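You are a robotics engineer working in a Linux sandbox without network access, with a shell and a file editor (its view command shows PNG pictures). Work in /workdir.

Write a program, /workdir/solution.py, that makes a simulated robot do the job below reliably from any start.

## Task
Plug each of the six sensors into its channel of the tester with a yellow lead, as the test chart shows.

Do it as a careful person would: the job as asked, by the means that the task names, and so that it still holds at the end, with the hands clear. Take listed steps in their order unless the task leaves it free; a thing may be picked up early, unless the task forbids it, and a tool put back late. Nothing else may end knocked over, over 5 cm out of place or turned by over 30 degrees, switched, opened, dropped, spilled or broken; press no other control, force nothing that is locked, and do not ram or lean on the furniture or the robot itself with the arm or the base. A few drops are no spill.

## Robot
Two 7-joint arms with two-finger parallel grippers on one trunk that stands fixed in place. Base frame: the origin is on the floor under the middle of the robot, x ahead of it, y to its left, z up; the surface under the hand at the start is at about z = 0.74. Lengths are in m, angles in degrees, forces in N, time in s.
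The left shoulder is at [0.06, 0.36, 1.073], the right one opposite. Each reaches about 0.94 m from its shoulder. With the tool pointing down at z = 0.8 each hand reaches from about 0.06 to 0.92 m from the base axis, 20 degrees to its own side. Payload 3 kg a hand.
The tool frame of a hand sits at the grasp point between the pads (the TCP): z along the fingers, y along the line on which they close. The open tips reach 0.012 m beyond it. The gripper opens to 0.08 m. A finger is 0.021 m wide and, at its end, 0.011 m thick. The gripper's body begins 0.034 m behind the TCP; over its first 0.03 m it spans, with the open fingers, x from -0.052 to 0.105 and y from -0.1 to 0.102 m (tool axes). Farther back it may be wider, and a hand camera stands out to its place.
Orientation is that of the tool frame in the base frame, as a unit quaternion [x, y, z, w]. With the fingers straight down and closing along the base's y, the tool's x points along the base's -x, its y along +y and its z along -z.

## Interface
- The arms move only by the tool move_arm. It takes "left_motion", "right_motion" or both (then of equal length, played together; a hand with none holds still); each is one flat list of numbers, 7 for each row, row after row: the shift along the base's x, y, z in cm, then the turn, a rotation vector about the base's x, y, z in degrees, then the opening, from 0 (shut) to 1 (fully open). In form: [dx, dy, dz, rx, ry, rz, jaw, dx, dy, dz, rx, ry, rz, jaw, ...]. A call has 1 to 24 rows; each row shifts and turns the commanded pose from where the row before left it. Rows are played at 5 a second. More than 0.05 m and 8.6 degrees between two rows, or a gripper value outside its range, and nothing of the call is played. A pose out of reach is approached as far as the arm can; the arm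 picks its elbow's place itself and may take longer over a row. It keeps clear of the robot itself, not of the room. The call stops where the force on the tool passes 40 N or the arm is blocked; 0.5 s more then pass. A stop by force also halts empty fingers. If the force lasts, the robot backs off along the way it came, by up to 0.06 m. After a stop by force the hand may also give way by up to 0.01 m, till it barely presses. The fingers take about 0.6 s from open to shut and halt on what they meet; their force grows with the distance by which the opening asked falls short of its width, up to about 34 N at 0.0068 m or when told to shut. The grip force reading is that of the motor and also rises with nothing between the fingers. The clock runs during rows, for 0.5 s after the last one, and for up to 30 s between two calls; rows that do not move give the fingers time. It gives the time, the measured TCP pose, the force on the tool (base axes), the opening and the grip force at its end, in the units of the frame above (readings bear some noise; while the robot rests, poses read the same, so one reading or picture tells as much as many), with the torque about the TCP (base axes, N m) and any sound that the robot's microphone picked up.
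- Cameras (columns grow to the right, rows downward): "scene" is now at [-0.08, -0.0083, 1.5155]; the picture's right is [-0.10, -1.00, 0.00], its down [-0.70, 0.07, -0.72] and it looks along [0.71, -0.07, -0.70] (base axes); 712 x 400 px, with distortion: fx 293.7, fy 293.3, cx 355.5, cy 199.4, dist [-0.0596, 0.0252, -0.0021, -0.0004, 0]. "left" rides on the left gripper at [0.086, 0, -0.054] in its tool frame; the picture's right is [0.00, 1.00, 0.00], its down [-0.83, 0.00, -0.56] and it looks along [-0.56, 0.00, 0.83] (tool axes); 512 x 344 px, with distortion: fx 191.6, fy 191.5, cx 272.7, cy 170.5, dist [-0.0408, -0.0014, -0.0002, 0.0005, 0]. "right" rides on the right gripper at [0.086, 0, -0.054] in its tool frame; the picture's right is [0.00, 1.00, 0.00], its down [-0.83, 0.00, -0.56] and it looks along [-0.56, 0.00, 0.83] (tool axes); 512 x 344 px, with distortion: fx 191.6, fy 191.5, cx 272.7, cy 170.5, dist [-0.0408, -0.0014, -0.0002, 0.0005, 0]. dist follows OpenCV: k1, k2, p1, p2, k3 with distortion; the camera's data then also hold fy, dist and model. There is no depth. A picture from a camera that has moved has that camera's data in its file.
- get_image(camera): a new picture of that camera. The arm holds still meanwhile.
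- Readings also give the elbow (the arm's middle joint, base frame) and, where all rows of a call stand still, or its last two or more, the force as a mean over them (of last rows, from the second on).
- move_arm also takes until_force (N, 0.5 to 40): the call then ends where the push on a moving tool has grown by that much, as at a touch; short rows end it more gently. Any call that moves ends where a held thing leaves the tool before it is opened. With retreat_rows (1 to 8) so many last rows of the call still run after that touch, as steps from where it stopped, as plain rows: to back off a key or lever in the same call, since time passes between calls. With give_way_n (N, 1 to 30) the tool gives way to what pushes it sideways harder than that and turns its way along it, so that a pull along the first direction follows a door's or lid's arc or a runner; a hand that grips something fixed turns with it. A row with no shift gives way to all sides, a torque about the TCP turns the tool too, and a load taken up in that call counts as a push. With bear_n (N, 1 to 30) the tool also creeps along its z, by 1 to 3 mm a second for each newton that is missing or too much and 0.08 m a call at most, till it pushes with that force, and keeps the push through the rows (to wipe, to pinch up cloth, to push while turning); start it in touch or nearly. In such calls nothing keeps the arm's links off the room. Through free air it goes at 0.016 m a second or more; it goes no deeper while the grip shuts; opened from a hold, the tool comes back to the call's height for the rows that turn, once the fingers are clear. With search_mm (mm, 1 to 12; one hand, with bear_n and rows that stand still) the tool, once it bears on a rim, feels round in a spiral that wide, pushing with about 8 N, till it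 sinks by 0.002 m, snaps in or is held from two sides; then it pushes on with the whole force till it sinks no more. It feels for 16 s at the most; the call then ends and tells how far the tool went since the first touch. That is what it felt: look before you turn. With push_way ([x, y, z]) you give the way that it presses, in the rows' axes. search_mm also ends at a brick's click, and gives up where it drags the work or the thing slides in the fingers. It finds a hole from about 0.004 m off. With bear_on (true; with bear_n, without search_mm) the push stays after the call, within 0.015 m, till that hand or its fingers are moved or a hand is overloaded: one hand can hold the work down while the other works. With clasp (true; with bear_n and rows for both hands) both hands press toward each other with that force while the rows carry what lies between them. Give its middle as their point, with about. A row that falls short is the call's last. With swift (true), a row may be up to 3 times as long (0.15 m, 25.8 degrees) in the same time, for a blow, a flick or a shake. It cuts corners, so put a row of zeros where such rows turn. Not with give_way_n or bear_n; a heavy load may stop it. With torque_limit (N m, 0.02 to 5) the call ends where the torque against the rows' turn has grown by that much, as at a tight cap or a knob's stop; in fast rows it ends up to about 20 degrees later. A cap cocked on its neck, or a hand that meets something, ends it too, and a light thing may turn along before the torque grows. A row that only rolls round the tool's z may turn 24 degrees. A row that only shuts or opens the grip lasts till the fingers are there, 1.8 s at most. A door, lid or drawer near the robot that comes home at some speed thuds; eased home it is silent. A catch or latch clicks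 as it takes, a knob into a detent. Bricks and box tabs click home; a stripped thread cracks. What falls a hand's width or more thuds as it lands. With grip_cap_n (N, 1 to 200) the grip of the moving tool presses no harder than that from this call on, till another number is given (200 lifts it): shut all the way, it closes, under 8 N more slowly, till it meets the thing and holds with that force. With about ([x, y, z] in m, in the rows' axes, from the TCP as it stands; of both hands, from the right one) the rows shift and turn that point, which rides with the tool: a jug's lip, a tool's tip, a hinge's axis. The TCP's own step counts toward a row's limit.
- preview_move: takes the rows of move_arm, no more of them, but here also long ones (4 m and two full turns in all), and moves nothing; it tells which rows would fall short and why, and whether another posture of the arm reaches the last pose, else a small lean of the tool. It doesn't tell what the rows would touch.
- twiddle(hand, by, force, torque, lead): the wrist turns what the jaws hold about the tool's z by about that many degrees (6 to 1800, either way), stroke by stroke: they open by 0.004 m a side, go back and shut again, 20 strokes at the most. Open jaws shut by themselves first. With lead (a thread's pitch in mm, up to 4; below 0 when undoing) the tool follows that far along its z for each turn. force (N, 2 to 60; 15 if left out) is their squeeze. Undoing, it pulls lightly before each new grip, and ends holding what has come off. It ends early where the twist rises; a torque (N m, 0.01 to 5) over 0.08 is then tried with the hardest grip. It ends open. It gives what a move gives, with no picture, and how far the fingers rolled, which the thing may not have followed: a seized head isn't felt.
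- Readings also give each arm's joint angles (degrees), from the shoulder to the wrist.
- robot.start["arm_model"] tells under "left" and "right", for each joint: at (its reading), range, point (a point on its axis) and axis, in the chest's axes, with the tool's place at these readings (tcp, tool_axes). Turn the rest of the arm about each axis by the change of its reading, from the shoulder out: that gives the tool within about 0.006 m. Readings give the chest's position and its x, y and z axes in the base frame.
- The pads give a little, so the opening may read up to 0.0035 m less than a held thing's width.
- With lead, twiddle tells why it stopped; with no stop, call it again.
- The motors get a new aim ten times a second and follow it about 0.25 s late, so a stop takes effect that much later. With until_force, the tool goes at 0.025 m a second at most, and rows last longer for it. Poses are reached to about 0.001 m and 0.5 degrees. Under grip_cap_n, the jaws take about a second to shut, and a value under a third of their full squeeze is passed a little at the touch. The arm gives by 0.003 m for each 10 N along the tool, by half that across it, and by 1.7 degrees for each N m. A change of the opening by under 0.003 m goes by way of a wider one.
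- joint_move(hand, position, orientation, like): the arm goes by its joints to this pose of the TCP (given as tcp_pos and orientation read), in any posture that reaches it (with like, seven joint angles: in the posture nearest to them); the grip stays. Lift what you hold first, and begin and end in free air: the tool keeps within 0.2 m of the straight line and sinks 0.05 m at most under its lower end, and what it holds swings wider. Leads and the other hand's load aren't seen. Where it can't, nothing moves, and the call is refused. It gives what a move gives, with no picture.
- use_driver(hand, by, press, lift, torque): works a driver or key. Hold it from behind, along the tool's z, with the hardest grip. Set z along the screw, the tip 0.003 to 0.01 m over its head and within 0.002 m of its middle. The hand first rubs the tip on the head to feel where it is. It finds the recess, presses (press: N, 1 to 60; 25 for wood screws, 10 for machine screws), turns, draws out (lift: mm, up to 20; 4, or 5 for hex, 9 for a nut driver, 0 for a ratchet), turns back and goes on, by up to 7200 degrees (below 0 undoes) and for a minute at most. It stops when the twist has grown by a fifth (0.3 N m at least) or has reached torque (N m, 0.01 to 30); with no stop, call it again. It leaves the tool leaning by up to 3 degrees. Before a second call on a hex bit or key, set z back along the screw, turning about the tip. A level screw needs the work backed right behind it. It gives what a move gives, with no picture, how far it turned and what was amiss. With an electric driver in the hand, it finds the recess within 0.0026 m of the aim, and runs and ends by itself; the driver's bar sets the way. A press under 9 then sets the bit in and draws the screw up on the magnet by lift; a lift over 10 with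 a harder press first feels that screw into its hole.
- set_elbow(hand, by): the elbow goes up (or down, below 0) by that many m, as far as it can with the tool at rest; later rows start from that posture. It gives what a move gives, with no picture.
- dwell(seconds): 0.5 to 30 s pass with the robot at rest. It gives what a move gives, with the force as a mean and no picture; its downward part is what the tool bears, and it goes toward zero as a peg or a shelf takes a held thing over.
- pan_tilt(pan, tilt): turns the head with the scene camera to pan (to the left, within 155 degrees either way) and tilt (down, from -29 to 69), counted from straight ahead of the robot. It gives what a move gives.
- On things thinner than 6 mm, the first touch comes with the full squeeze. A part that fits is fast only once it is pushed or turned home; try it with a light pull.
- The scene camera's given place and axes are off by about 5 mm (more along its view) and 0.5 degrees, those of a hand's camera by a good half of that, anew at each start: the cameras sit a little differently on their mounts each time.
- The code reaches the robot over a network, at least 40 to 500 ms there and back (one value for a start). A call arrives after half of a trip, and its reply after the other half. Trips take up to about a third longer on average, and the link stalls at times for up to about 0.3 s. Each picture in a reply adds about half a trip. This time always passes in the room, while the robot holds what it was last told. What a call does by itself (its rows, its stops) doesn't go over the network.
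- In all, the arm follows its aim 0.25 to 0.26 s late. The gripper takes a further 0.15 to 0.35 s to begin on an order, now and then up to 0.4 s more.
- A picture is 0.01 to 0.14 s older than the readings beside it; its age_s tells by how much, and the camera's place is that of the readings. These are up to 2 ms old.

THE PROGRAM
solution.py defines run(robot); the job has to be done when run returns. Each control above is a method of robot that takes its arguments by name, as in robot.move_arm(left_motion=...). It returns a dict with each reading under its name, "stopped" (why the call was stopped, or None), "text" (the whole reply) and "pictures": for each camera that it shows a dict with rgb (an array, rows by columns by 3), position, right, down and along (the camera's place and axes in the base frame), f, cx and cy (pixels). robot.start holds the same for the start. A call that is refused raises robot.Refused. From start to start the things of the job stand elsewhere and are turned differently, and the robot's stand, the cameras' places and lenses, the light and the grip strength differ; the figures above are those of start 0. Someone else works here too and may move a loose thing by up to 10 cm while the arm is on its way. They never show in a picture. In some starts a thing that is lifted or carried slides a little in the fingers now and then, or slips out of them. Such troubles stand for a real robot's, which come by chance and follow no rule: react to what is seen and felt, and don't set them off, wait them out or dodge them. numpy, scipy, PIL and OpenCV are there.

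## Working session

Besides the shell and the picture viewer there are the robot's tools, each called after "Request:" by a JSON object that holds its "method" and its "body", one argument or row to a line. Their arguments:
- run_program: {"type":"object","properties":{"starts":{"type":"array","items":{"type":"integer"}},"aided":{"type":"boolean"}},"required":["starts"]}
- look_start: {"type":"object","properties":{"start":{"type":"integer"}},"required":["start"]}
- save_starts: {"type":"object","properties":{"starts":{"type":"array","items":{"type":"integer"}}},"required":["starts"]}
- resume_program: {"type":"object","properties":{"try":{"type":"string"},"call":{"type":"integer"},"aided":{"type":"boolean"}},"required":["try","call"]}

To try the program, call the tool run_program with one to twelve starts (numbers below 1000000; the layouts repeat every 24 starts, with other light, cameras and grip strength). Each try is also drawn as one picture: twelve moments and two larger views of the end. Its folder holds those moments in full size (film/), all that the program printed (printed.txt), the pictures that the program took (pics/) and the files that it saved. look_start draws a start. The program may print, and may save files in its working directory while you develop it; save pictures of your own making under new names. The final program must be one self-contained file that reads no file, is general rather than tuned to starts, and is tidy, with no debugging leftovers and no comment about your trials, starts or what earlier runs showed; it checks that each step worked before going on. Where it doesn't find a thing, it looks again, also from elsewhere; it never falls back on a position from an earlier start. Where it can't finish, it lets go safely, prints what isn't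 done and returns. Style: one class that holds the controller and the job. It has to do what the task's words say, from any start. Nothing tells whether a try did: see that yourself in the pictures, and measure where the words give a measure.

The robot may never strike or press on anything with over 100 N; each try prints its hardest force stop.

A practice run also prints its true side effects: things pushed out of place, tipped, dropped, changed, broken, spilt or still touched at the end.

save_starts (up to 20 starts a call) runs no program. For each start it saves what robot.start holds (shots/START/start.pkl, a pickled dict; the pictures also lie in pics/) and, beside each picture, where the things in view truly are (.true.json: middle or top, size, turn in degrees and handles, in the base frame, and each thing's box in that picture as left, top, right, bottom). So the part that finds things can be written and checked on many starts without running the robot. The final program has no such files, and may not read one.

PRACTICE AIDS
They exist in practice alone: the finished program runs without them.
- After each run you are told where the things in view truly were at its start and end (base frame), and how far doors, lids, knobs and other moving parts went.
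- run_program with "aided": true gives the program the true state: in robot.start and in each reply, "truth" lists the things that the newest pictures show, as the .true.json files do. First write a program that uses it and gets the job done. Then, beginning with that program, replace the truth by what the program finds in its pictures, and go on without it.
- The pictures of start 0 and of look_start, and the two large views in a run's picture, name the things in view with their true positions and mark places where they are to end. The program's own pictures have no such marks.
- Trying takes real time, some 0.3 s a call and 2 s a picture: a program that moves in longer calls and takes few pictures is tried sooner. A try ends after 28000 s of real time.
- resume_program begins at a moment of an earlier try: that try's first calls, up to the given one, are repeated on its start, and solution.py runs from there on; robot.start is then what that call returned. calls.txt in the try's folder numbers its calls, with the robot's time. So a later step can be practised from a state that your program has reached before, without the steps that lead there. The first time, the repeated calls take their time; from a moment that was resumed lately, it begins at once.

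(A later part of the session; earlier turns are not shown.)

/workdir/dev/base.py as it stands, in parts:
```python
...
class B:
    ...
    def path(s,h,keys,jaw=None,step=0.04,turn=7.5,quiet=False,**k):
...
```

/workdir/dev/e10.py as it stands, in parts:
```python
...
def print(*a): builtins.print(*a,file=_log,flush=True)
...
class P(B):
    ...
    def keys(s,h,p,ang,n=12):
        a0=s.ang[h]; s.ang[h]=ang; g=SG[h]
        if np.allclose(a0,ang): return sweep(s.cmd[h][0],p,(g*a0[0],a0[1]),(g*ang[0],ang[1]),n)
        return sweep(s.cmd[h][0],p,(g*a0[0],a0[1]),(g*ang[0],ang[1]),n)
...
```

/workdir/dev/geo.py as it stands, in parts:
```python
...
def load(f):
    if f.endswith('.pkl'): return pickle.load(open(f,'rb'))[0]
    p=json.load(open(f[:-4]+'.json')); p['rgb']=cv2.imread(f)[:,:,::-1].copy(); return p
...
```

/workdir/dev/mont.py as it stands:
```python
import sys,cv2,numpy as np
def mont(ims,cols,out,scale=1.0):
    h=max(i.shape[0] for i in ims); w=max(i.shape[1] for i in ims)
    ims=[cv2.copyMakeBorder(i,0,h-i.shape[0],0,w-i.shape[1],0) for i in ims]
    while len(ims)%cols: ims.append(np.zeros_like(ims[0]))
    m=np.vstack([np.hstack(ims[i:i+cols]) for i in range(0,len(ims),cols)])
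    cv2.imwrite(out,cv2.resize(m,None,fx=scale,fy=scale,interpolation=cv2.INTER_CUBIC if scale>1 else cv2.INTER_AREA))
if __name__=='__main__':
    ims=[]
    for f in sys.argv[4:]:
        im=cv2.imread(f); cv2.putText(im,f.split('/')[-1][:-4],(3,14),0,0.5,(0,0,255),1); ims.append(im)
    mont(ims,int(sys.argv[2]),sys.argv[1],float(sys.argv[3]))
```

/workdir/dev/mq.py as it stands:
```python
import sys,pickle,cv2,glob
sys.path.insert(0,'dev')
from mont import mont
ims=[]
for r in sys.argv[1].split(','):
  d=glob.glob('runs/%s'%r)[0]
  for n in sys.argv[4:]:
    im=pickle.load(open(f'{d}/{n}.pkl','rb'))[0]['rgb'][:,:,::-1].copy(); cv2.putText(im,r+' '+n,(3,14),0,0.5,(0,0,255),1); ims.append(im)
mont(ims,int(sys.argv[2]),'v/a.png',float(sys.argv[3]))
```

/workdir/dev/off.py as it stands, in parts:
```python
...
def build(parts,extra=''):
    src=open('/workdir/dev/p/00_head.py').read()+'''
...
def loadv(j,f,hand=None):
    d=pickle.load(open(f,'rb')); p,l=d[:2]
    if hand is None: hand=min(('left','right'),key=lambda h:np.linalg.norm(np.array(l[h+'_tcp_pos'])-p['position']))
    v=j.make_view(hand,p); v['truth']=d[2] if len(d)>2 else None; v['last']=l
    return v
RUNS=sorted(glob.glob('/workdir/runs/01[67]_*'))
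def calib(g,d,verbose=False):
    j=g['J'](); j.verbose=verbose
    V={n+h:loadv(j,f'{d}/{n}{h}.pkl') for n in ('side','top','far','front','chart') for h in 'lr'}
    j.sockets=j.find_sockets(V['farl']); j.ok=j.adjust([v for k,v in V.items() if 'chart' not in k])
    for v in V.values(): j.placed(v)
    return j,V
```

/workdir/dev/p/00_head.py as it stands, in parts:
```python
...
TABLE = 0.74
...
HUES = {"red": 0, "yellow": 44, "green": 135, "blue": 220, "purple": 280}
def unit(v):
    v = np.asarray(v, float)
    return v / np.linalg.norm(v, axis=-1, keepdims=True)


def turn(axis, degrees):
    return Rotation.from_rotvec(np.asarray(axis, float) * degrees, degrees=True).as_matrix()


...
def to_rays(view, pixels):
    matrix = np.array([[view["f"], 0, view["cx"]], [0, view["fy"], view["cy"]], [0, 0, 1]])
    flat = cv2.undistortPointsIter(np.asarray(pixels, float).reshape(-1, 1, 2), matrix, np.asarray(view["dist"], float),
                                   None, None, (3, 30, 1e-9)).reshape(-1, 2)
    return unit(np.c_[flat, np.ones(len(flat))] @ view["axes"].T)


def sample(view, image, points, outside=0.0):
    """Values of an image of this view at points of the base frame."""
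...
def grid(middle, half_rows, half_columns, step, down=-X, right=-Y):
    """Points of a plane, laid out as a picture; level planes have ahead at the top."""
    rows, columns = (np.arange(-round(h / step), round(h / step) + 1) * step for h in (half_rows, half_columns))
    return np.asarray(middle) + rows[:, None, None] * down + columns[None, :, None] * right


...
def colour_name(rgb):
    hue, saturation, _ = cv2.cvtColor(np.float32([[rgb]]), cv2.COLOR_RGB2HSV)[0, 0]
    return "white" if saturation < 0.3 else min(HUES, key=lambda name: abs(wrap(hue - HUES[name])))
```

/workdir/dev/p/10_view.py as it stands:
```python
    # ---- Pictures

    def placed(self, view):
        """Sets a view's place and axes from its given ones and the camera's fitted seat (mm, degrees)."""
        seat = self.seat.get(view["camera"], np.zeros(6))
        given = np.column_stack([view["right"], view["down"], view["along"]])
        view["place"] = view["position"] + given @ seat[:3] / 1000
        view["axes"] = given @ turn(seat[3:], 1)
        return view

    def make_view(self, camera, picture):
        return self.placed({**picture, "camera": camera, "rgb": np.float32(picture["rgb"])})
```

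```bash
cd /workdir; cat > dev/p/30_chart.py <<'E'
    # ---- Chart

    @staticmethod
    def swatch_pixels(view):
        """Middles of the small, square, strongly coloured patches in a view, by colour."""
        rgb = cv2.GaussianBlur(view["rgb"], None, 0.7)
        grey = rgb[rgb.mean(-1) > np.median(rgb.mean(-1))]
        rgb = rgb / np.median(grey, 0)
        labels, count = ndimage.label(np.ptp(rgb, axis=-1) > 0.42 * rgb.max(-1))
        found = []
        for k in 1 + np.nonzero(np.bincount(labels.ravel())[1:] > 100)[0]:
            pixels = np.float32(np.argwhere(labels == k)[:, ::-1])
            sides = np.add(cv2.minAreaRect(pixels)[1], 1)
            if len(pixels) > 0.75 * sides.prod() and sides.max() < min(2 * sides.min(), 60):
                found.append((colour_name(np.median(rgb[labels == k], 0)), pixels.mean(0)))
        return found

    @staticmethod
    def triangulate(sights):
        """The point nearest to the rays of (view, pixel) pairs, and how far they miss it."""
        across = [np.eye(3) - np.outer(ray, ray) for ray in (to_rays(view, pixel)[0] for view, pixel in sights)]
        point = np.linalg.solve(sum(across), sum(m @ view["place"] for m, (view, _) in zip(across, sights)))
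        return point, max(np.linalg.norm(m @ (point - view["place"])) for m, (view, _) in zip(across, sights))

    @staticmethod
    def read_digits(glyphs):
        """The digits 1 to 6, each used once, that fit six ink pictures best, and the worst fit."""
        def boxed(ink):
            x, y, width, height = cv2.boundingRect(np.uint8(ink > 0.5 * ink.max()))
            ink = cv2.resize(np.float32(ink[y:y + height, x:x + width]), (20, 30), interpolation=cv2.INTER_AREA)
            ink = cv2.GaussianBlur(ink, None, 1.2).ravel()
            return unit(ink - ink.mean())

        models = [[boxed(cv2.putText(np.zeros((120, 120), np.uint8), str(digit), (15, 100), font, 3.5, 255, weight))
                   for font in (cv2.FONT_HERSHEY_SIMPLEX, cv2.FONT_HERSHEY_DUPLEX, cv2.FONT_HERSHEY_COMPLEX) for weight in (12, 18)]
                  for digit in range(1, 7)]
        fit = np.einsum("gp,dmp->gdm", [boxed(glyph) for glyph in glyphs], models).max(-1)
        rows, digits = linear_sum_assignment(-fit)
        if DBG: print(np.round(fit,2))
        return list(digits + 1), fit[rows, digits].min()

    def read_channels(self, views):
        """The numbers printed behind the tester's sockets, from left to right."""
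        along = unit(self.sockets[5] - self.sockets[0])
        front = np.cross(along, Z)
        glyphs = []
        for socket in self.sockets[:6]:
            view = min(views, key=lambda v: np.linalg.norm(v["place"] - socket))
            patch = sample(view, view["rgb"], grid(socket - 0.036 * front, 0.019, 0.018, 0.0005, front, along)).mean(-1)
            glyphs.append(np.maximum(patch - np.median(patch), 0))
        self.dbg2 = glyphs
        return self.read_digits(glyphs)

    def read_chart(self, views):
        """The channel for each colour, from two views; also notes where the board stands."""
        spots = {}
        for name, first in self.swatch_pixels(views[0]):
            for other, second in self.swatch_pixels(views[1]):
                point, miss = self.triangulate([(views[0], first), (views[1], second)])
                if name == other and miss < 0.002 and point[2] > TABLE:
                    spots[name] = point
        if len(spots) < len(HUES):
            return None
        column = np.array(sorted(spots.values(), key=lambda point: -point[2]))
        down = unit(column[-1] - column[0])
        pitch = np.median(np.linalg.norm(np.diff(column, axis=0), axis=1))
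        step = pitch / 48

        def face(right, coarse=1):
            points = grid(column[0] + 2 * pitch * down + 4 * pitch * right, 3.5 * pitch, 5 * pitch, coarse * step, down, right)
            return points, [sample(view, view["rgb"], points).mean(-1) for view in views]

        def agreement(right):
            a, b = (cv2.GaussianBlur(p, None, 0.8) - cv2.GaussianBlur(p, None, 3) for p in face(right, 4)[1])
            return (a * b).sum()

        level = unit(np.cross(Z, down)) if abs(down[2]) < 0.995 else -Y
        right = max((turn(down, a) @ level for a in np.arange(-8, 8.1, 0.5)), key=agreement)
        points, faces = face(right)
        self.dbg = faces
        self.chart = column[0], down, right, pitch
E
cat > dev/t2.py <<'E'
from off import *
import os
g=build(['20_sockets','30_chart']); g['DBG']=0
if not os.path.exists('/tmp/cal.pkl'):
    C={}
    for d in RUNS:
        j,V=calib(g,d); C[d]=(j.seat,j.sockets)
    pickle.dump(C,open('/tmp/cal.pkl','wb'))
C=pickle.load(open('/tmp/cal.pkl','rb'))
ims=[]
for d in RUNS:
    j=g['J'](); j.seat,j.sockets=C[d]
    V={n+h:loadv(j,f'{d}/{n}{h}.pkl') for n in ('side','top','far','front','chart') for h in 'lr'}
    j.dbg=None;j.chart=None
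    r=j.read_chart([V['chartl'],V['chartr']])
    print(d[-4:],r,j.chart,j.read_channels([V[k] for k in ('sidel','sider','frontl','frontr')]))
    if j.dbg is not None and len(ims)<8: ims+=[np.uint8(x) for x in j.dbg]
mont(ims,4,'/workdir/v/a.png',1.0)
E
cd dev; python3 t2.py
```

```text
1008 None (array([1.0199, 0.202 , 0.9519]), array([-0.4939, -0.0797, -0.8659]), array([ 0.1593, -0.9872,  0.    ]), np.float64(0.04151306191008697)) ([np.int64(1), np.int64(2), np.int64(3), np.int64(4), np.int64(5), np.int64(6)], np.float64(0.741223687992735))
1009 None (array([1.052 , 0.2169, 0.9525]), array([-0.4895, -0.0987, -0.8664]), array([ 0.2051, -0.9787, -0.0044]), np.float64(0.0414755556388479)) ([np.int64(1), np.int64(2), np.int64(3), np.int64(4), np.int64(5), np.int64(6)], np.float64(0.7556188250647018))
1010 None (array([1.0325, 0.2273, 0.953 ]), array([-0.4989, -0.0346, -0.8659]), array([ 0.0692, -0.9976,  0.    ]), np.float64(0.041381632848247335)) ([np.int64(1), np.int64(2), np.int64(3), np.int64(4), np.int64(5), np.int64(6)], np.float64(0.7132975749378091))
1011 None (array([1.0873, 0.2087, 0.9523]), array([-0.4956,  0.0513, -0.867 ]), array([-0.0955, -0.9954, -0.0043]), np.float64(0.04144348814057168)) ([np.int64(1), np.int64(2), np.int64(3), np.int64(4), np.int64(5), np.int64(6)], np.float64(0.7169429611827349))
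1012 None (array([1.1158, 0.2216, 0.9516]), array([-0.5052,  0.0351, -0.8623]), array([-0.0767, -0.997 ,  0.0044]), np.float64(0.04136689437879974)) ([np.int64(1), np.int64(2), np.int64(3), np.int64(4), np.int64(5), np.int64(6)], np.float64(0.7105565091638237))
1013 None (array([1.1345, 0.2327, 0.9526]), array([-0.4941,  0.0386, -0.8686]), array([-0.0704, -0.9975, -0.0043]), np.float64(0.04181576841315439)) ([np.int64(1), np.int64(2), np.int64(3), np.int64(4), np.int64(5), np.int64(6)], np.float64(0.6656752449147942))
1014 None (array([1.0063, 0.2142, 0.951 ]), array([-0.4853, -0.1156, -0.8667]), array([ 0.2243, -0.9745,  0.0044]), np.float64(0.041167845875342605)) ([np.int64(1), np.int64(2), np.int64(3), np.int64(4), np.int64(5), np.int64(6)], np.float64(0.7705055383495769))
1015 None (array([1.0846, 0.1624, 0.9519]), array([-0.5049,  0.0199, -0.8629]), array([-0.0393, -0.9992,  0.    ]), np.float64(0.041644555643522305)) ([np.int64(1), np.int64(2), np.int64(3), np.int64(4), np.int64(5), np.int64(6)], np.float64(0.7986140833198044))
1016 None (array([1.0689, 0.1839, 0.9513]), array([-0.4975, -0.0686, -0.8647]), array([ 0.1366, -0.9906,  0.    ]), np.float64(0.04123044877342404)) ([np.int64(1), np.int64(2), np.int64(3), np.int64(4), np.int64(5), np.int64(6)], np.float64(0.7198497773876181))
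1017 None (array([1.0746, 0.199 , 0.9521]), array([-0.4968, -0.0875, -0.8634]), array([ 0.1809, -0.9835, -0.0044]), np.float64(0.04113582766680461)) ([np.int64(1), np.int64(2), np.int64(3), np.int64(4), np.int64(5), np.int64(6)], np.float64(0.7980135517912563))
1018 None (array([1.0617, 0.2184, 0.9522]), array([-0.5013,  0.0074, -0.8652]), array([-0.0148, -0.9999,  0.    ]), np.float64(0.04168028868215533)) ([np.int64(1), np.int64(2), np.int64(3), np.int64(4), np.int64(5), np.int64(6)], np.float64(0.6211072732529457))
1019 None (array([1.0283, 0.2016, 0.9535]), array([-0.4987, -0.0018, -0.8667]), array([ 0.0187, -0.9998, -0.0087]), np.float64(0.040893506406391944)) ([np.int64(1), np.int64(2), np.int64(3), np.int64(4), np.int64(5), np.int64(6)], np.float64(0.7077405449942515))
1020 None (array([1.045 , 0.1855, 0.9526]), array([-0.4989, -0.0275, -0.8662]), array([ 0.0551, -0.9985,  0.    ]), np.float64(0.04147711275285243)) ([np.int64(1), np.int64(2), np.int64(3), np.int64(4), np.int64(5), np.int64(6)], np.float64(0.7463781786510857))
1021 None (array([1.1049, 0.1577, 0.9516]), array([-0.4844,  0.0866, -0.8705]), array([-0.1834, -0.983 ,  0.0043]), np.float64(0.041599911770141926)) ([np.int64(1), np.int64(2), np.int64(3), np.int64(4), np.int64(5), np.int64(6)], np.float64(0.7672146846882952))
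1022 None (array([1.1173, 0.2321, 0.9533]), array([-0.4956,  0.0302, -0.868 ]), array([-0.0457, -0.9989, -0.0087]), np.float64(0.04143119758284428)) ([np.int64(1), np.int64(2), np.int64(3), np.int64(4), np.int64(5), np.int64(6)], np.float64(0.8020339011525237))
1023 None (array([1.1424, 0.189 , 0.9514]), array([-0.4966,  0.0031, -0.868 ]), array([ 0.0014, -1.    , -0.0043]), np.float64(0.04172694635061201)) ([np.int64(1), np.int64(2), np.int64(3), np.int64(4), np.int64(5), np.int64(6)], np.float64(0.7930801015484261))
1024 None (array([1.0015, 0.2087, 0.954 ]), array([-0.4972, -0.0675, -0.865 ]), array([ 0.142 , -0.9899, -0.0044]), np.float64(0.04118982493772781)) ([np.int64(1), np.int64(2), np.int64(3), np.int64(4), np.int64(5), np.int64(6)], np.float64(0.7964515510837435))
1025 None (array([1.1234, 0.1727, 0.9525]), array([-0.4913,  0.1017, -0.8651]), array([-0.2026, -0.9793,  0.    ]), np.float64(0.04145326091988741)) ([np.int64(1), np.int64(2), np.int64(3), np.int64(4), np.int64(5), np.int64(6)], np.float64(0.7432350739836745))
1026 None (array([1.0335, 0.193 , 0.9508]), array([-0.498 , -0.0699, -0.8643]), array([ 0.1316, -0.9913,  0.0044]), np.float64(0.04130122262988149)) ([np.int64(1), np.int64(2), np.int64(3), np.int64(4), np.int64(5), np.int64(6)], np.float64(0.7548950221470114))
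1027 None (array([1.0327, 0.2205, 0.9523]), array([-0.4849, -0.1105, -0.8675]), array([ 0.2296, -0.9733, -0.0043]), np.float64(0.04131771552481402)) ([np.int64(1), np.int64(2), np.int64(3), np.int64(4), np.int64(5), np.int64(6)], np.float64(0.7927654491457637))
1028 None (array([1.0962, 0.2074, 0.9532]), array([-0.5011, -0.001 , -0.8654]), array([ 0.0095, -0.9999, -0.0044]), np.float64(0.04124958020195496)) ([np.int64(1), np.int64(2), np.int64(3), np.int64(4), np.int64(5), np.int64(6)], np.float64(0.7194718076780793))
1029 None (array([1.1014, 0.2117, 0.9514]), array([-0.4954, -0.0046, -0.8687]), array([ 0.0168, -0.9998, -0.0043]), np.float64(0.04163404196888898)) ([np.int64(1), np.int64(2), np.int64(3), np.int64(4), np.int64(5), np.int64(6)], np.float64(0.7770938194316777))
1030 None (array([1.001 , 0.2171, 0.9507]), array([-0.4963, -0.0927, -0.8632]), array([ 0.1761, -0.9844,  0.0044]), np.float64(0.04151073296811164)) ([np.int64(1), np.int64(2), np.int64(3), np.int64(4), np.int64(5), np.int64(6)], np.float64(0.7362740199867162))
1031 None (array([1.0933, 0.2017, 0.9519]), array([-0.4957,  0.0938, -0.8634]), array([-0.1934, -0.9811,  0.0044]), np.float64(0.041234060709035784)) ([np.int64(1), np.int64(2), np.int64(3), np.int64(4), np.int64(5), np.int64(6)], np.float64(0.7820166689260166))
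```

View /workdir/v/a.png

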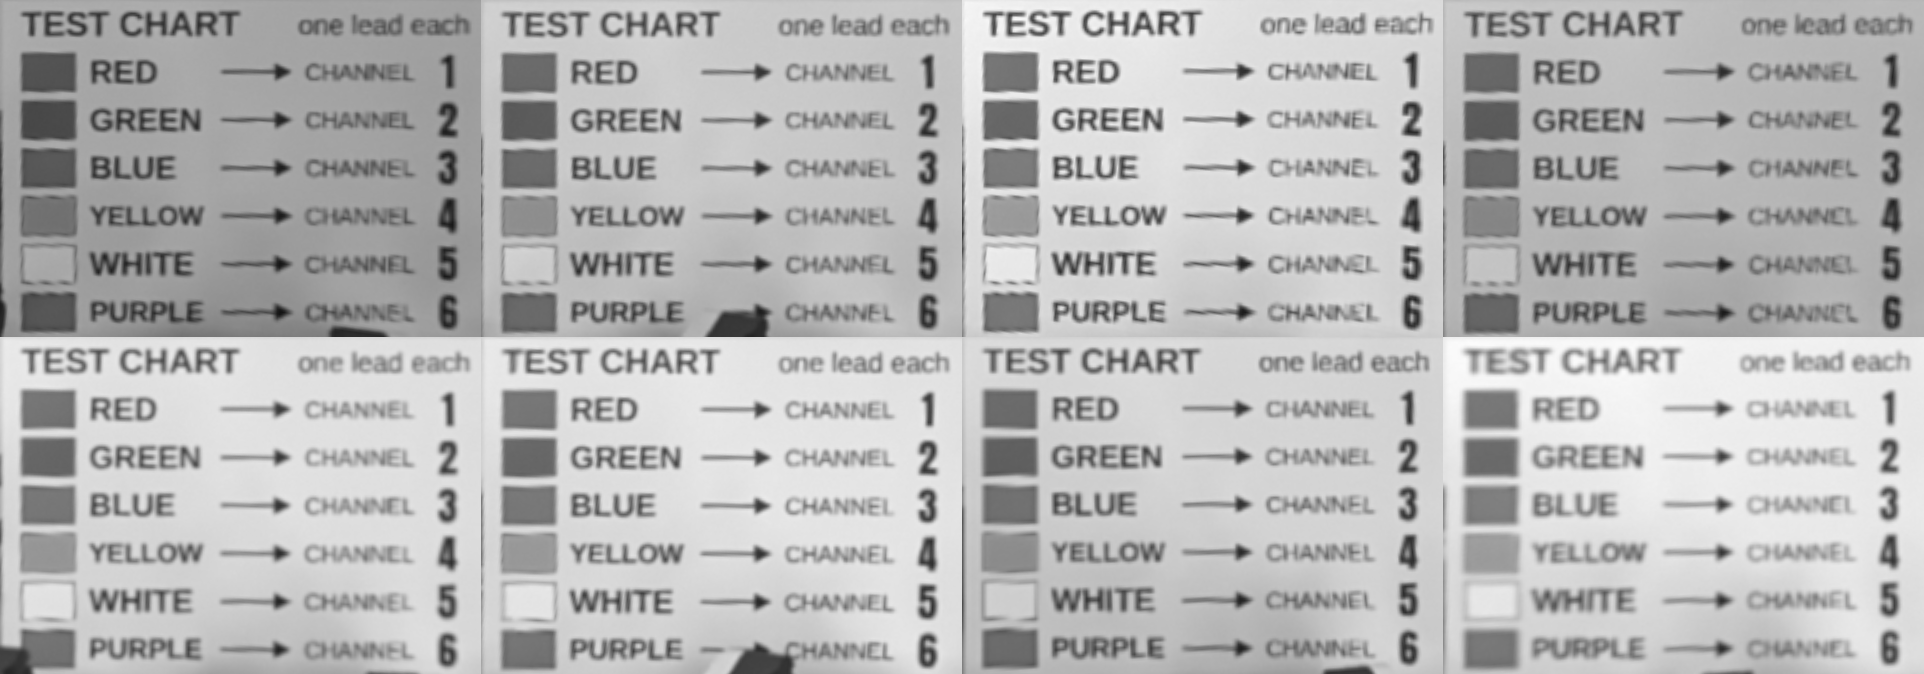

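```bash
cd /workdir; python3 - <<'E'
s=open('dev/p/30_chart.py').read()
i=s.index("        points, faces = face(right)")
s=s[:i]+'''        slots = {name: round((point - column[0]) @ down / pitch) for name, point in spots.items()}
        readings = []
        for first in range(max(slots.values()) - 5, 1):
            rows = range(first, first + 6)
            glyphs = []
            for row in rows:
                points = grid(column[0] + pitch * (row * down + 8.33 * right), 0.48 * pitch, 0.45 * pitch, step, down, right)
                patch = np.mean([sample(view, view["rgb"], points).mean(-1) for view in views], 0)
                glyphs.append(np.maximum(np.percentile(patch, 70) - patch, 1e-6))
            digits, fit = self.read_digits(glyphs)
            names = {row: "white" for row in rows} | {row: name for name, row in slots.items()}
            readings.append((fit, {names[row]: digit for row, digit in zip(rows, digits)}, first))
        fit, chart, first = max(readings, key=lambda reading: reading[0], default=(0, {}, 0))
        if fit < 0.4 or len(chart) < 6:
            return None
        if DBG: print(fit)
        middle = column[0] + pitch * ((first + 2.2) * down + 4 * right)
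        self.board = middle, np.column_stack([down, right, np.cross(down, right)]), np.array([3.9 * pitch, 5.1 * pitch, 0.004])
        return chart

'''
s=s.replace("return list(digits + 1),","return (digits + 1).tolist(),").replace("        self.dbg2 = glyphs\n","")
s=s.replace('''        def face(right, coarse=1):
            points = grid(column[0] + 2 * pitch * down + 4 * pitch * right, 3.5 * pitch, 5 * pitch, coarse * step, down, right)
            return points, [sample(view, view["rgb"], points).mean(-1) for view in views]

        def agreement(right):
            a, b = (cv2.GaussianBlur(p, None, 0.8) - cv2.GaussianBlur(p, None, 3) for p in face(right, 4)[1])
''','''        def agreement(right):
            points = grid(column.mean(0) + 4 * pitch * right, 2.5 * pitch, 4.8 * pitch, 4 * step, down, right)
            faces = [sample(view, view["rgb"], points).mean(-1) for view in views]
            a, b = (cv2.GaussianBlur(face, None, 0.8) - cv2.GaussianBlur(face, None, 3) for face in faces)
''')
open('dev/p/30_chart.py','w').write(s)
E
cat > dev/t2.py <<'E'
from off import *
g=build(['20_sockets','30_chart']); g['DBG']=0
C=pickle.load(open('/tmp/cal.pkl','rb'))
for d in RUNS:
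    j=g['J'](); j.seat,j.sockets=C[d]
    V={n+h:loadv(j,f'{d}/{n}{h}.pkl') for n in ('side','top','far','front','chart') for h in 'lr'}
    g['DBG']=d in RUNS[10:11]
    r=j.read_chart([V['chartl'],V['chartr']])
    m,A,h=j.board
    print(d[-4:],list(r.items())==[('red',1),('green',2),('blue',3),('yellow',4),('white',5),('purple',6)],m,m+A@(h*[1,-1,0]),m+A@(h*[1,1,0]))
E
cd dev; python3 t2.py; grep -h -i chart /workdir/runs/016_start1008/*.txt | head -3; python3 - <<'E'
import json,glob
for f in glob.glob('/workdir/shots/0/pics/*.true.json')[:1]:
    t=json.load(open(f)); print(t.keys())
E
```

```text
1008 True [1.0012 0.0308 0.8728] [0.8875 0.2269 0.7326] [ 0.955  -0.1911  0.7326]
1009 True [1.0414 0.0455 0.8727] [0.9188 0.2366 0.7335] [ 1.0056 -0.1775  0.7316]
1010 True [0.9985 0.059  0.8742] [0.9034 0.2639 0.7344] [ 0.9326 -0.1572  0.7344]
1011 True [1.0263 0.0484 0.8725] [0.9664 0.2671 0.7333] [ 0.926  -0.1537  0.7314]
1012 True [1.0572 0.0598 0.8738] [0.9918 0.2758 0.7338] [ 0.9595 -0.1449  0.7356]
1013 True [1.0761 0.0695 0.8727] [1.0121 0.2884 0.7311] [ 0.9789 -0.1368  0.7311]
1014 True [0.9993 0.0433 0.8732] [0.8743 0.2293 0.7331] [ 0.9685 -0.1799  0.735 ]
1015 True [ 1.0318 -0.0022  0.8729] [0.9582 0.2132 0.7327] [ 0.9415 -0.2112  0.7327]
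1016 True [1.045  0.0141 0.8736] [0.9379 0.2116 0.7336] [ 0.9922 -0.2054  0.7354]
1017 True [1.0582 0.0291 0.874 ] [0.9421 0.2216 0.7355] [ 1.0149 -0.1916  0.7355]
[[ 0.85  0.37  0.51  0.4   0.25  0.1 ]
 [ 0.59  0.92  0.37 -0.06  0.17 -0.  ]
 [ 0.51  0.53  0.78  0.23  0.49  0.37]
 [ 0.51  0.14  0.44  0.76  0.27  0.43]
 [ 0.3   0.25  0.71  0.15  0.88  0.55]
 [ 0.12  0.29  0.47  0.34  0.66  0.85]]
0.7578601883722477
1018 True [1.0132 0.0524 0.8729] [0.9349 0.2662 0.7323] [ 0.9286 -0.1589  0.7323]
1019 True [0.9865 0.0379 0.8741] [0.9031 0.2462 0.7376] [ 0.9109 -0.1709  0.734 ]
1020 True [1.0086 0.0173 0.8735] [0.9162 0.2241 0.7334] [ 0.9395 -0.1984  0.7334]
1021 True [1.03   0.002  0.8727] [0.9903 0.2246 0.7305] [ 0.9125 -0.1925  0.7323]
1022 True [1.0646 0.0693 0.8727] [0.9942 0.2853 0.7343] [ 0.9748 -0.1369  0.7306]
1023 True [1.0971 0.0223 0.871 ] [1.0159 0.2356 0.7306] [ 1.0165 -0.19    0.7288]
1024 True [0.9799 0.0395 0.8749] [0.8702 0.2366 0.7368] [ 0.9299 -0.1793  0.735 ]
1025 True [1.045  0.0196 0.8736] [1.0084 0.243  0.7337] [ 0.9228 -0.171   0.7337]
1026 True [1.01   0.0229 0.873 ] [0.9021 0.2204 0.7329] [ 0.9575 -0.1972  0.7347]
1027 True [1.0266 0.0496 0.8727] [0.9    0.2369 0.7338] [ 0.9968 -0.1733  0.732 ]
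1028 True [1.0523 0.0424 0.8739] [0.9697 0.2526 0.7356] [ 0.9736 -0.1682  0.7338]
1029 True [1.0575 0.0448 0.8719] [0.9751 0.2564 0.7308] [ 0.9791 -0.1683  0.7308]
1030 True [0.985  0.0452 0.8726] [0.8673 0.2386 0.732 ] [ 0.9419 -0.1782  0.7338]
dict_keys(['time_s', 'things'])Traceback (most recent call last):
  File "/workdir/dev/t2.py", line 9, in <module>
    m,A,h=j.board
          ^^^^^^^
AttributeError: 'J' object has no attribute 'board'
```

```bash
cd /workdir/dev; python3 - <<'E'
from off import *
g=build(['20_sockets','30_chart']); g['DBG']=1
C=pickle.load(open('/tmp/cal.pkl','rb'))
d=RUNS[-1]
j=g['J'](); j.seat,j.sockets=C[d]
V={n+h:loadv(j,f'{d}/{n}{h}.pkl') for n in ('chart',) for h in 'lr'}
print(j.swatch_pixels(V['chartl']),j.swatch_pixels(V['chartr']))
print(j.read_chart([V['chartl'],V['chartr']]))
E
cd ..; python3 dev/mq.py 017_start1031 2 1.5 chartl chartr
```

```text
[('red', array([214.2571, 101.9651], dtype=float32)), ('green', array([213.0307, 123.3142], dtype=float32)), ('blue', array([211.8191, 144.3224], dtype=float32)), ('yellow', array([210.7063, 164.7969], dtype=float32)), ('purple', array([208.6261, 204.3866], dtype=float32))] [('red', array([504.3846,  17.6657], dtype=float32)), ('red', array([ 98.1174, 104.6103], dtype=float32)), ('green', array([ 97.6257, 124.7542], dtype=float32)), ('blue', array([ 97.7617, 144.5047], dtype=float32)), ('yellow', array([ 97.5474, 163.6336], dtype=float32)), ('purple', array([ 98.537 , 201.1543], dtype=float32))]
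[[ 0.91  0.37  0.47  0.4   0.21  0.08]
 [ 0.46  0.92  0.35 -0.17  0.09 -0.08]
 [ 0.49  0.55  0.79  0.15  0.47  0.34]
 [ 0.48  0.14  0.43  0.75  0.32  0.49]
 [ 0.21  0.2   0.66  0.09  0.88  0.58]
 [ 0.18  0.1  -0.    0.36  0.04  0.28]]
None
```

View /workdir/v/a.png

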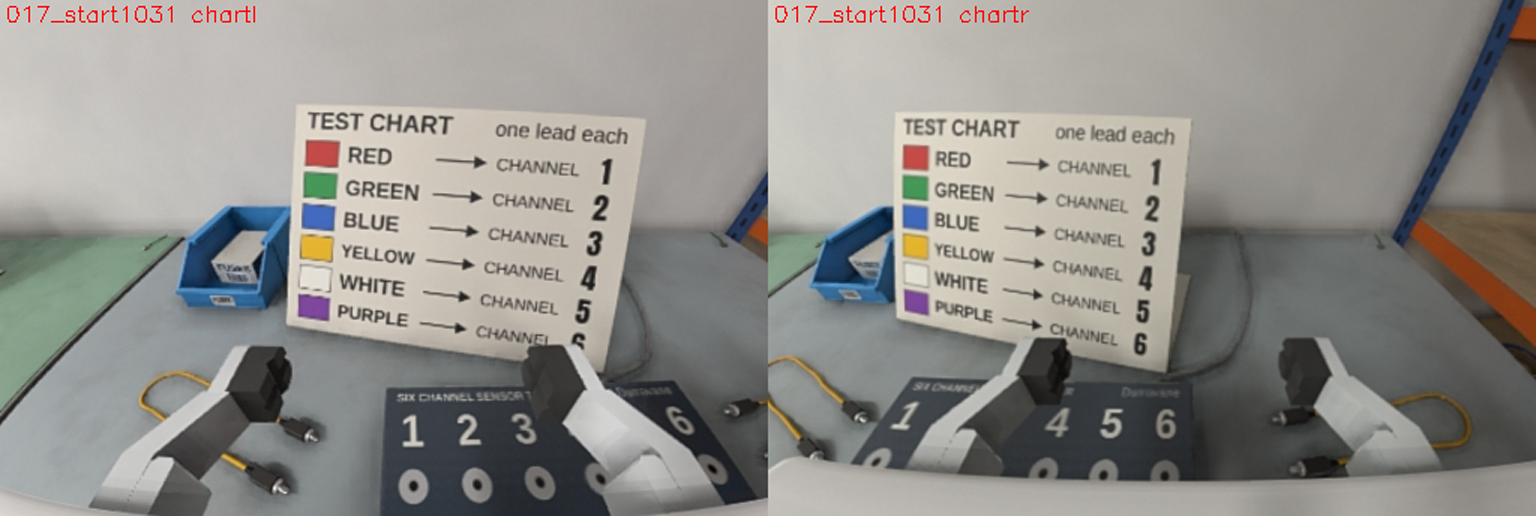

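```bash
cd /workdir/dev; python3 - <<'E'
from off import *
g=build(['20_sockets','30_chart']); g['DBG']=1
C=pickle.load(open('/tmp/cal.pkl','rb'))
ims=[]
for d in (RUNS[0],RUNS[2],RUNS[8]):
    j=g['J'](); j.seat,j.sockets=C[d]
    for n in ('topl','sider'):
        v=loadv(j,f'{d}/{n}.pkl')
        t=[x for x in v['truth'] if x['name']=='test plug' and (x['centre'][1]>0)==(n[-1]=='l')][3]
        P=g['grid'](np.r_[t['centre'][:2],0.7465],0.03,0.045,0.0003); im=np.uint8(g['sample'](v,v['rgb'],P))[:,:,::-1].copy()
        cv2.drawMarker(im,(150,100),(0,0,255),0,8); ims.append(im)
j=g['J']()
for r,k in (('014_start48',0),('014_start48',1),('014_start48',2),('014_start48',3),('014_start48',4),('014_start48',5)):
  for n in 'bc':
    v=loadv(j,f'/workdir/runs/{r}/{k}{n}.pkl',['left','right'][k%2])
    t=min([x for x in v['truth'] if x['name']=='test plug'],key=lambda x:abs(x['centre'][2]-0.94)); print(k,n,t)
    u=g['to_pixels'](v,t['centre']); im=cv2.resize(cv2.getRectSubPix(np.uint8(v['rgb']),(75,50) if n=='b' else (100,67),tuple(u-[0,5])),(300,200),interpolation=cv2.INTER_CUBIC)[:,:,::-1].copy(); ims.append(im)
mont(ims,6,'/workdir/v/a.png',1.05)
E
```

```text
0 b {'name': 'test plug', 'centre': [0.646, -0.248, 0.942], 'size': [0.014, 0.014, 0.05], 'yaw': 73.0, 'tilt': 2, 'foot_top_z': [0.917, 0.967]}
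0 c {'name': 'test plug', 'centre': [0.646, -0.248, 0.942], 'size': [0.014, 0.014, 0.05], 'yaw': 73.0, 'tilt': 2, 'foot_top_z': [0.917, 0.967]}
1 b {'name': 'test plug', 'centre': [0.653, 0.253, 0.937], 'size': [0.014, 0.014, 0.05], 'yaw': -78.0, 'tilt': 1, 'foot_top_z': [0.912, 0.962]}
1 c {'name': 'test plug', 'centre': [0.653, 0.253, 0.937], 'size': [0.014, 0.014, 0.05], 'yaw': -78.0, 'tilt': 1, 'foot_top_z': [0.912, 0.962]}
2 b {'name': 'test plug', 'centre': [0.651, -0.25, 0.942], 'size': [0.014, 0.014, 0.05], 'yaw': 74.0, 'tilt': 2, 'foot_top_z': [0.917, 0.967]}
2 c {'name': 'test plug', 'centre': [0.651, -0.25, 0.942], 'size': [0.014, 0.014, 0.05], 'yaw': 74.0, 'tilt': 2, 'foot_top_z': [0.917, 0.967]}
3 b {'name': 'test plug', 'centre': [0.652, 0.25, 0.94], 'size': [0.014, 0.014, 0.05], 'yaw': -80.0, 'tilt': 1, 'foot_top_z': [0.915, 0.965]}
3 c {'name': 'test plug', 'centre': [0.652, 0.25, 0.94], 'size': [0.014, 0.014, 0.05], 'yaw': -80.0, 'tilt': 1, 'foot_top_z': [0.915, 0.965]}
4 b {'name': 'test plug', 'centre': [0.65, 0.091, 0.818], 'size': [0.014, 0.014, 0.05], 'yaw': -89.0, 'tilt': 2, 'foot_top_z': [0.792, 0.843]}
4 c {'name': 'test plug', 'centre': [0.65, 0.091, 0.818], 'size': [0.014, 0.014, 0.05], 'yaw': -89.0, 'tilt': 2, 'foot_top_z': [0.792, 0.843]}
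5 b {'name': 'test plug', 'centre': [0.714, 0.209, 0.941], 'size': [0.014, 0.014, 0.05], 'yaw': -111.0, 'tilt': 11, 'foot_top_z': [0.915, 0.967]}
5 c {'name': 'test plug', 'centre': [0.676, 0.188, 0.939], 'size': [0.014, 0.014, 0.05], 'yaw': -113.0, 'tilt': 12, 'foot_top_z': [0.913, 0.965]}
```

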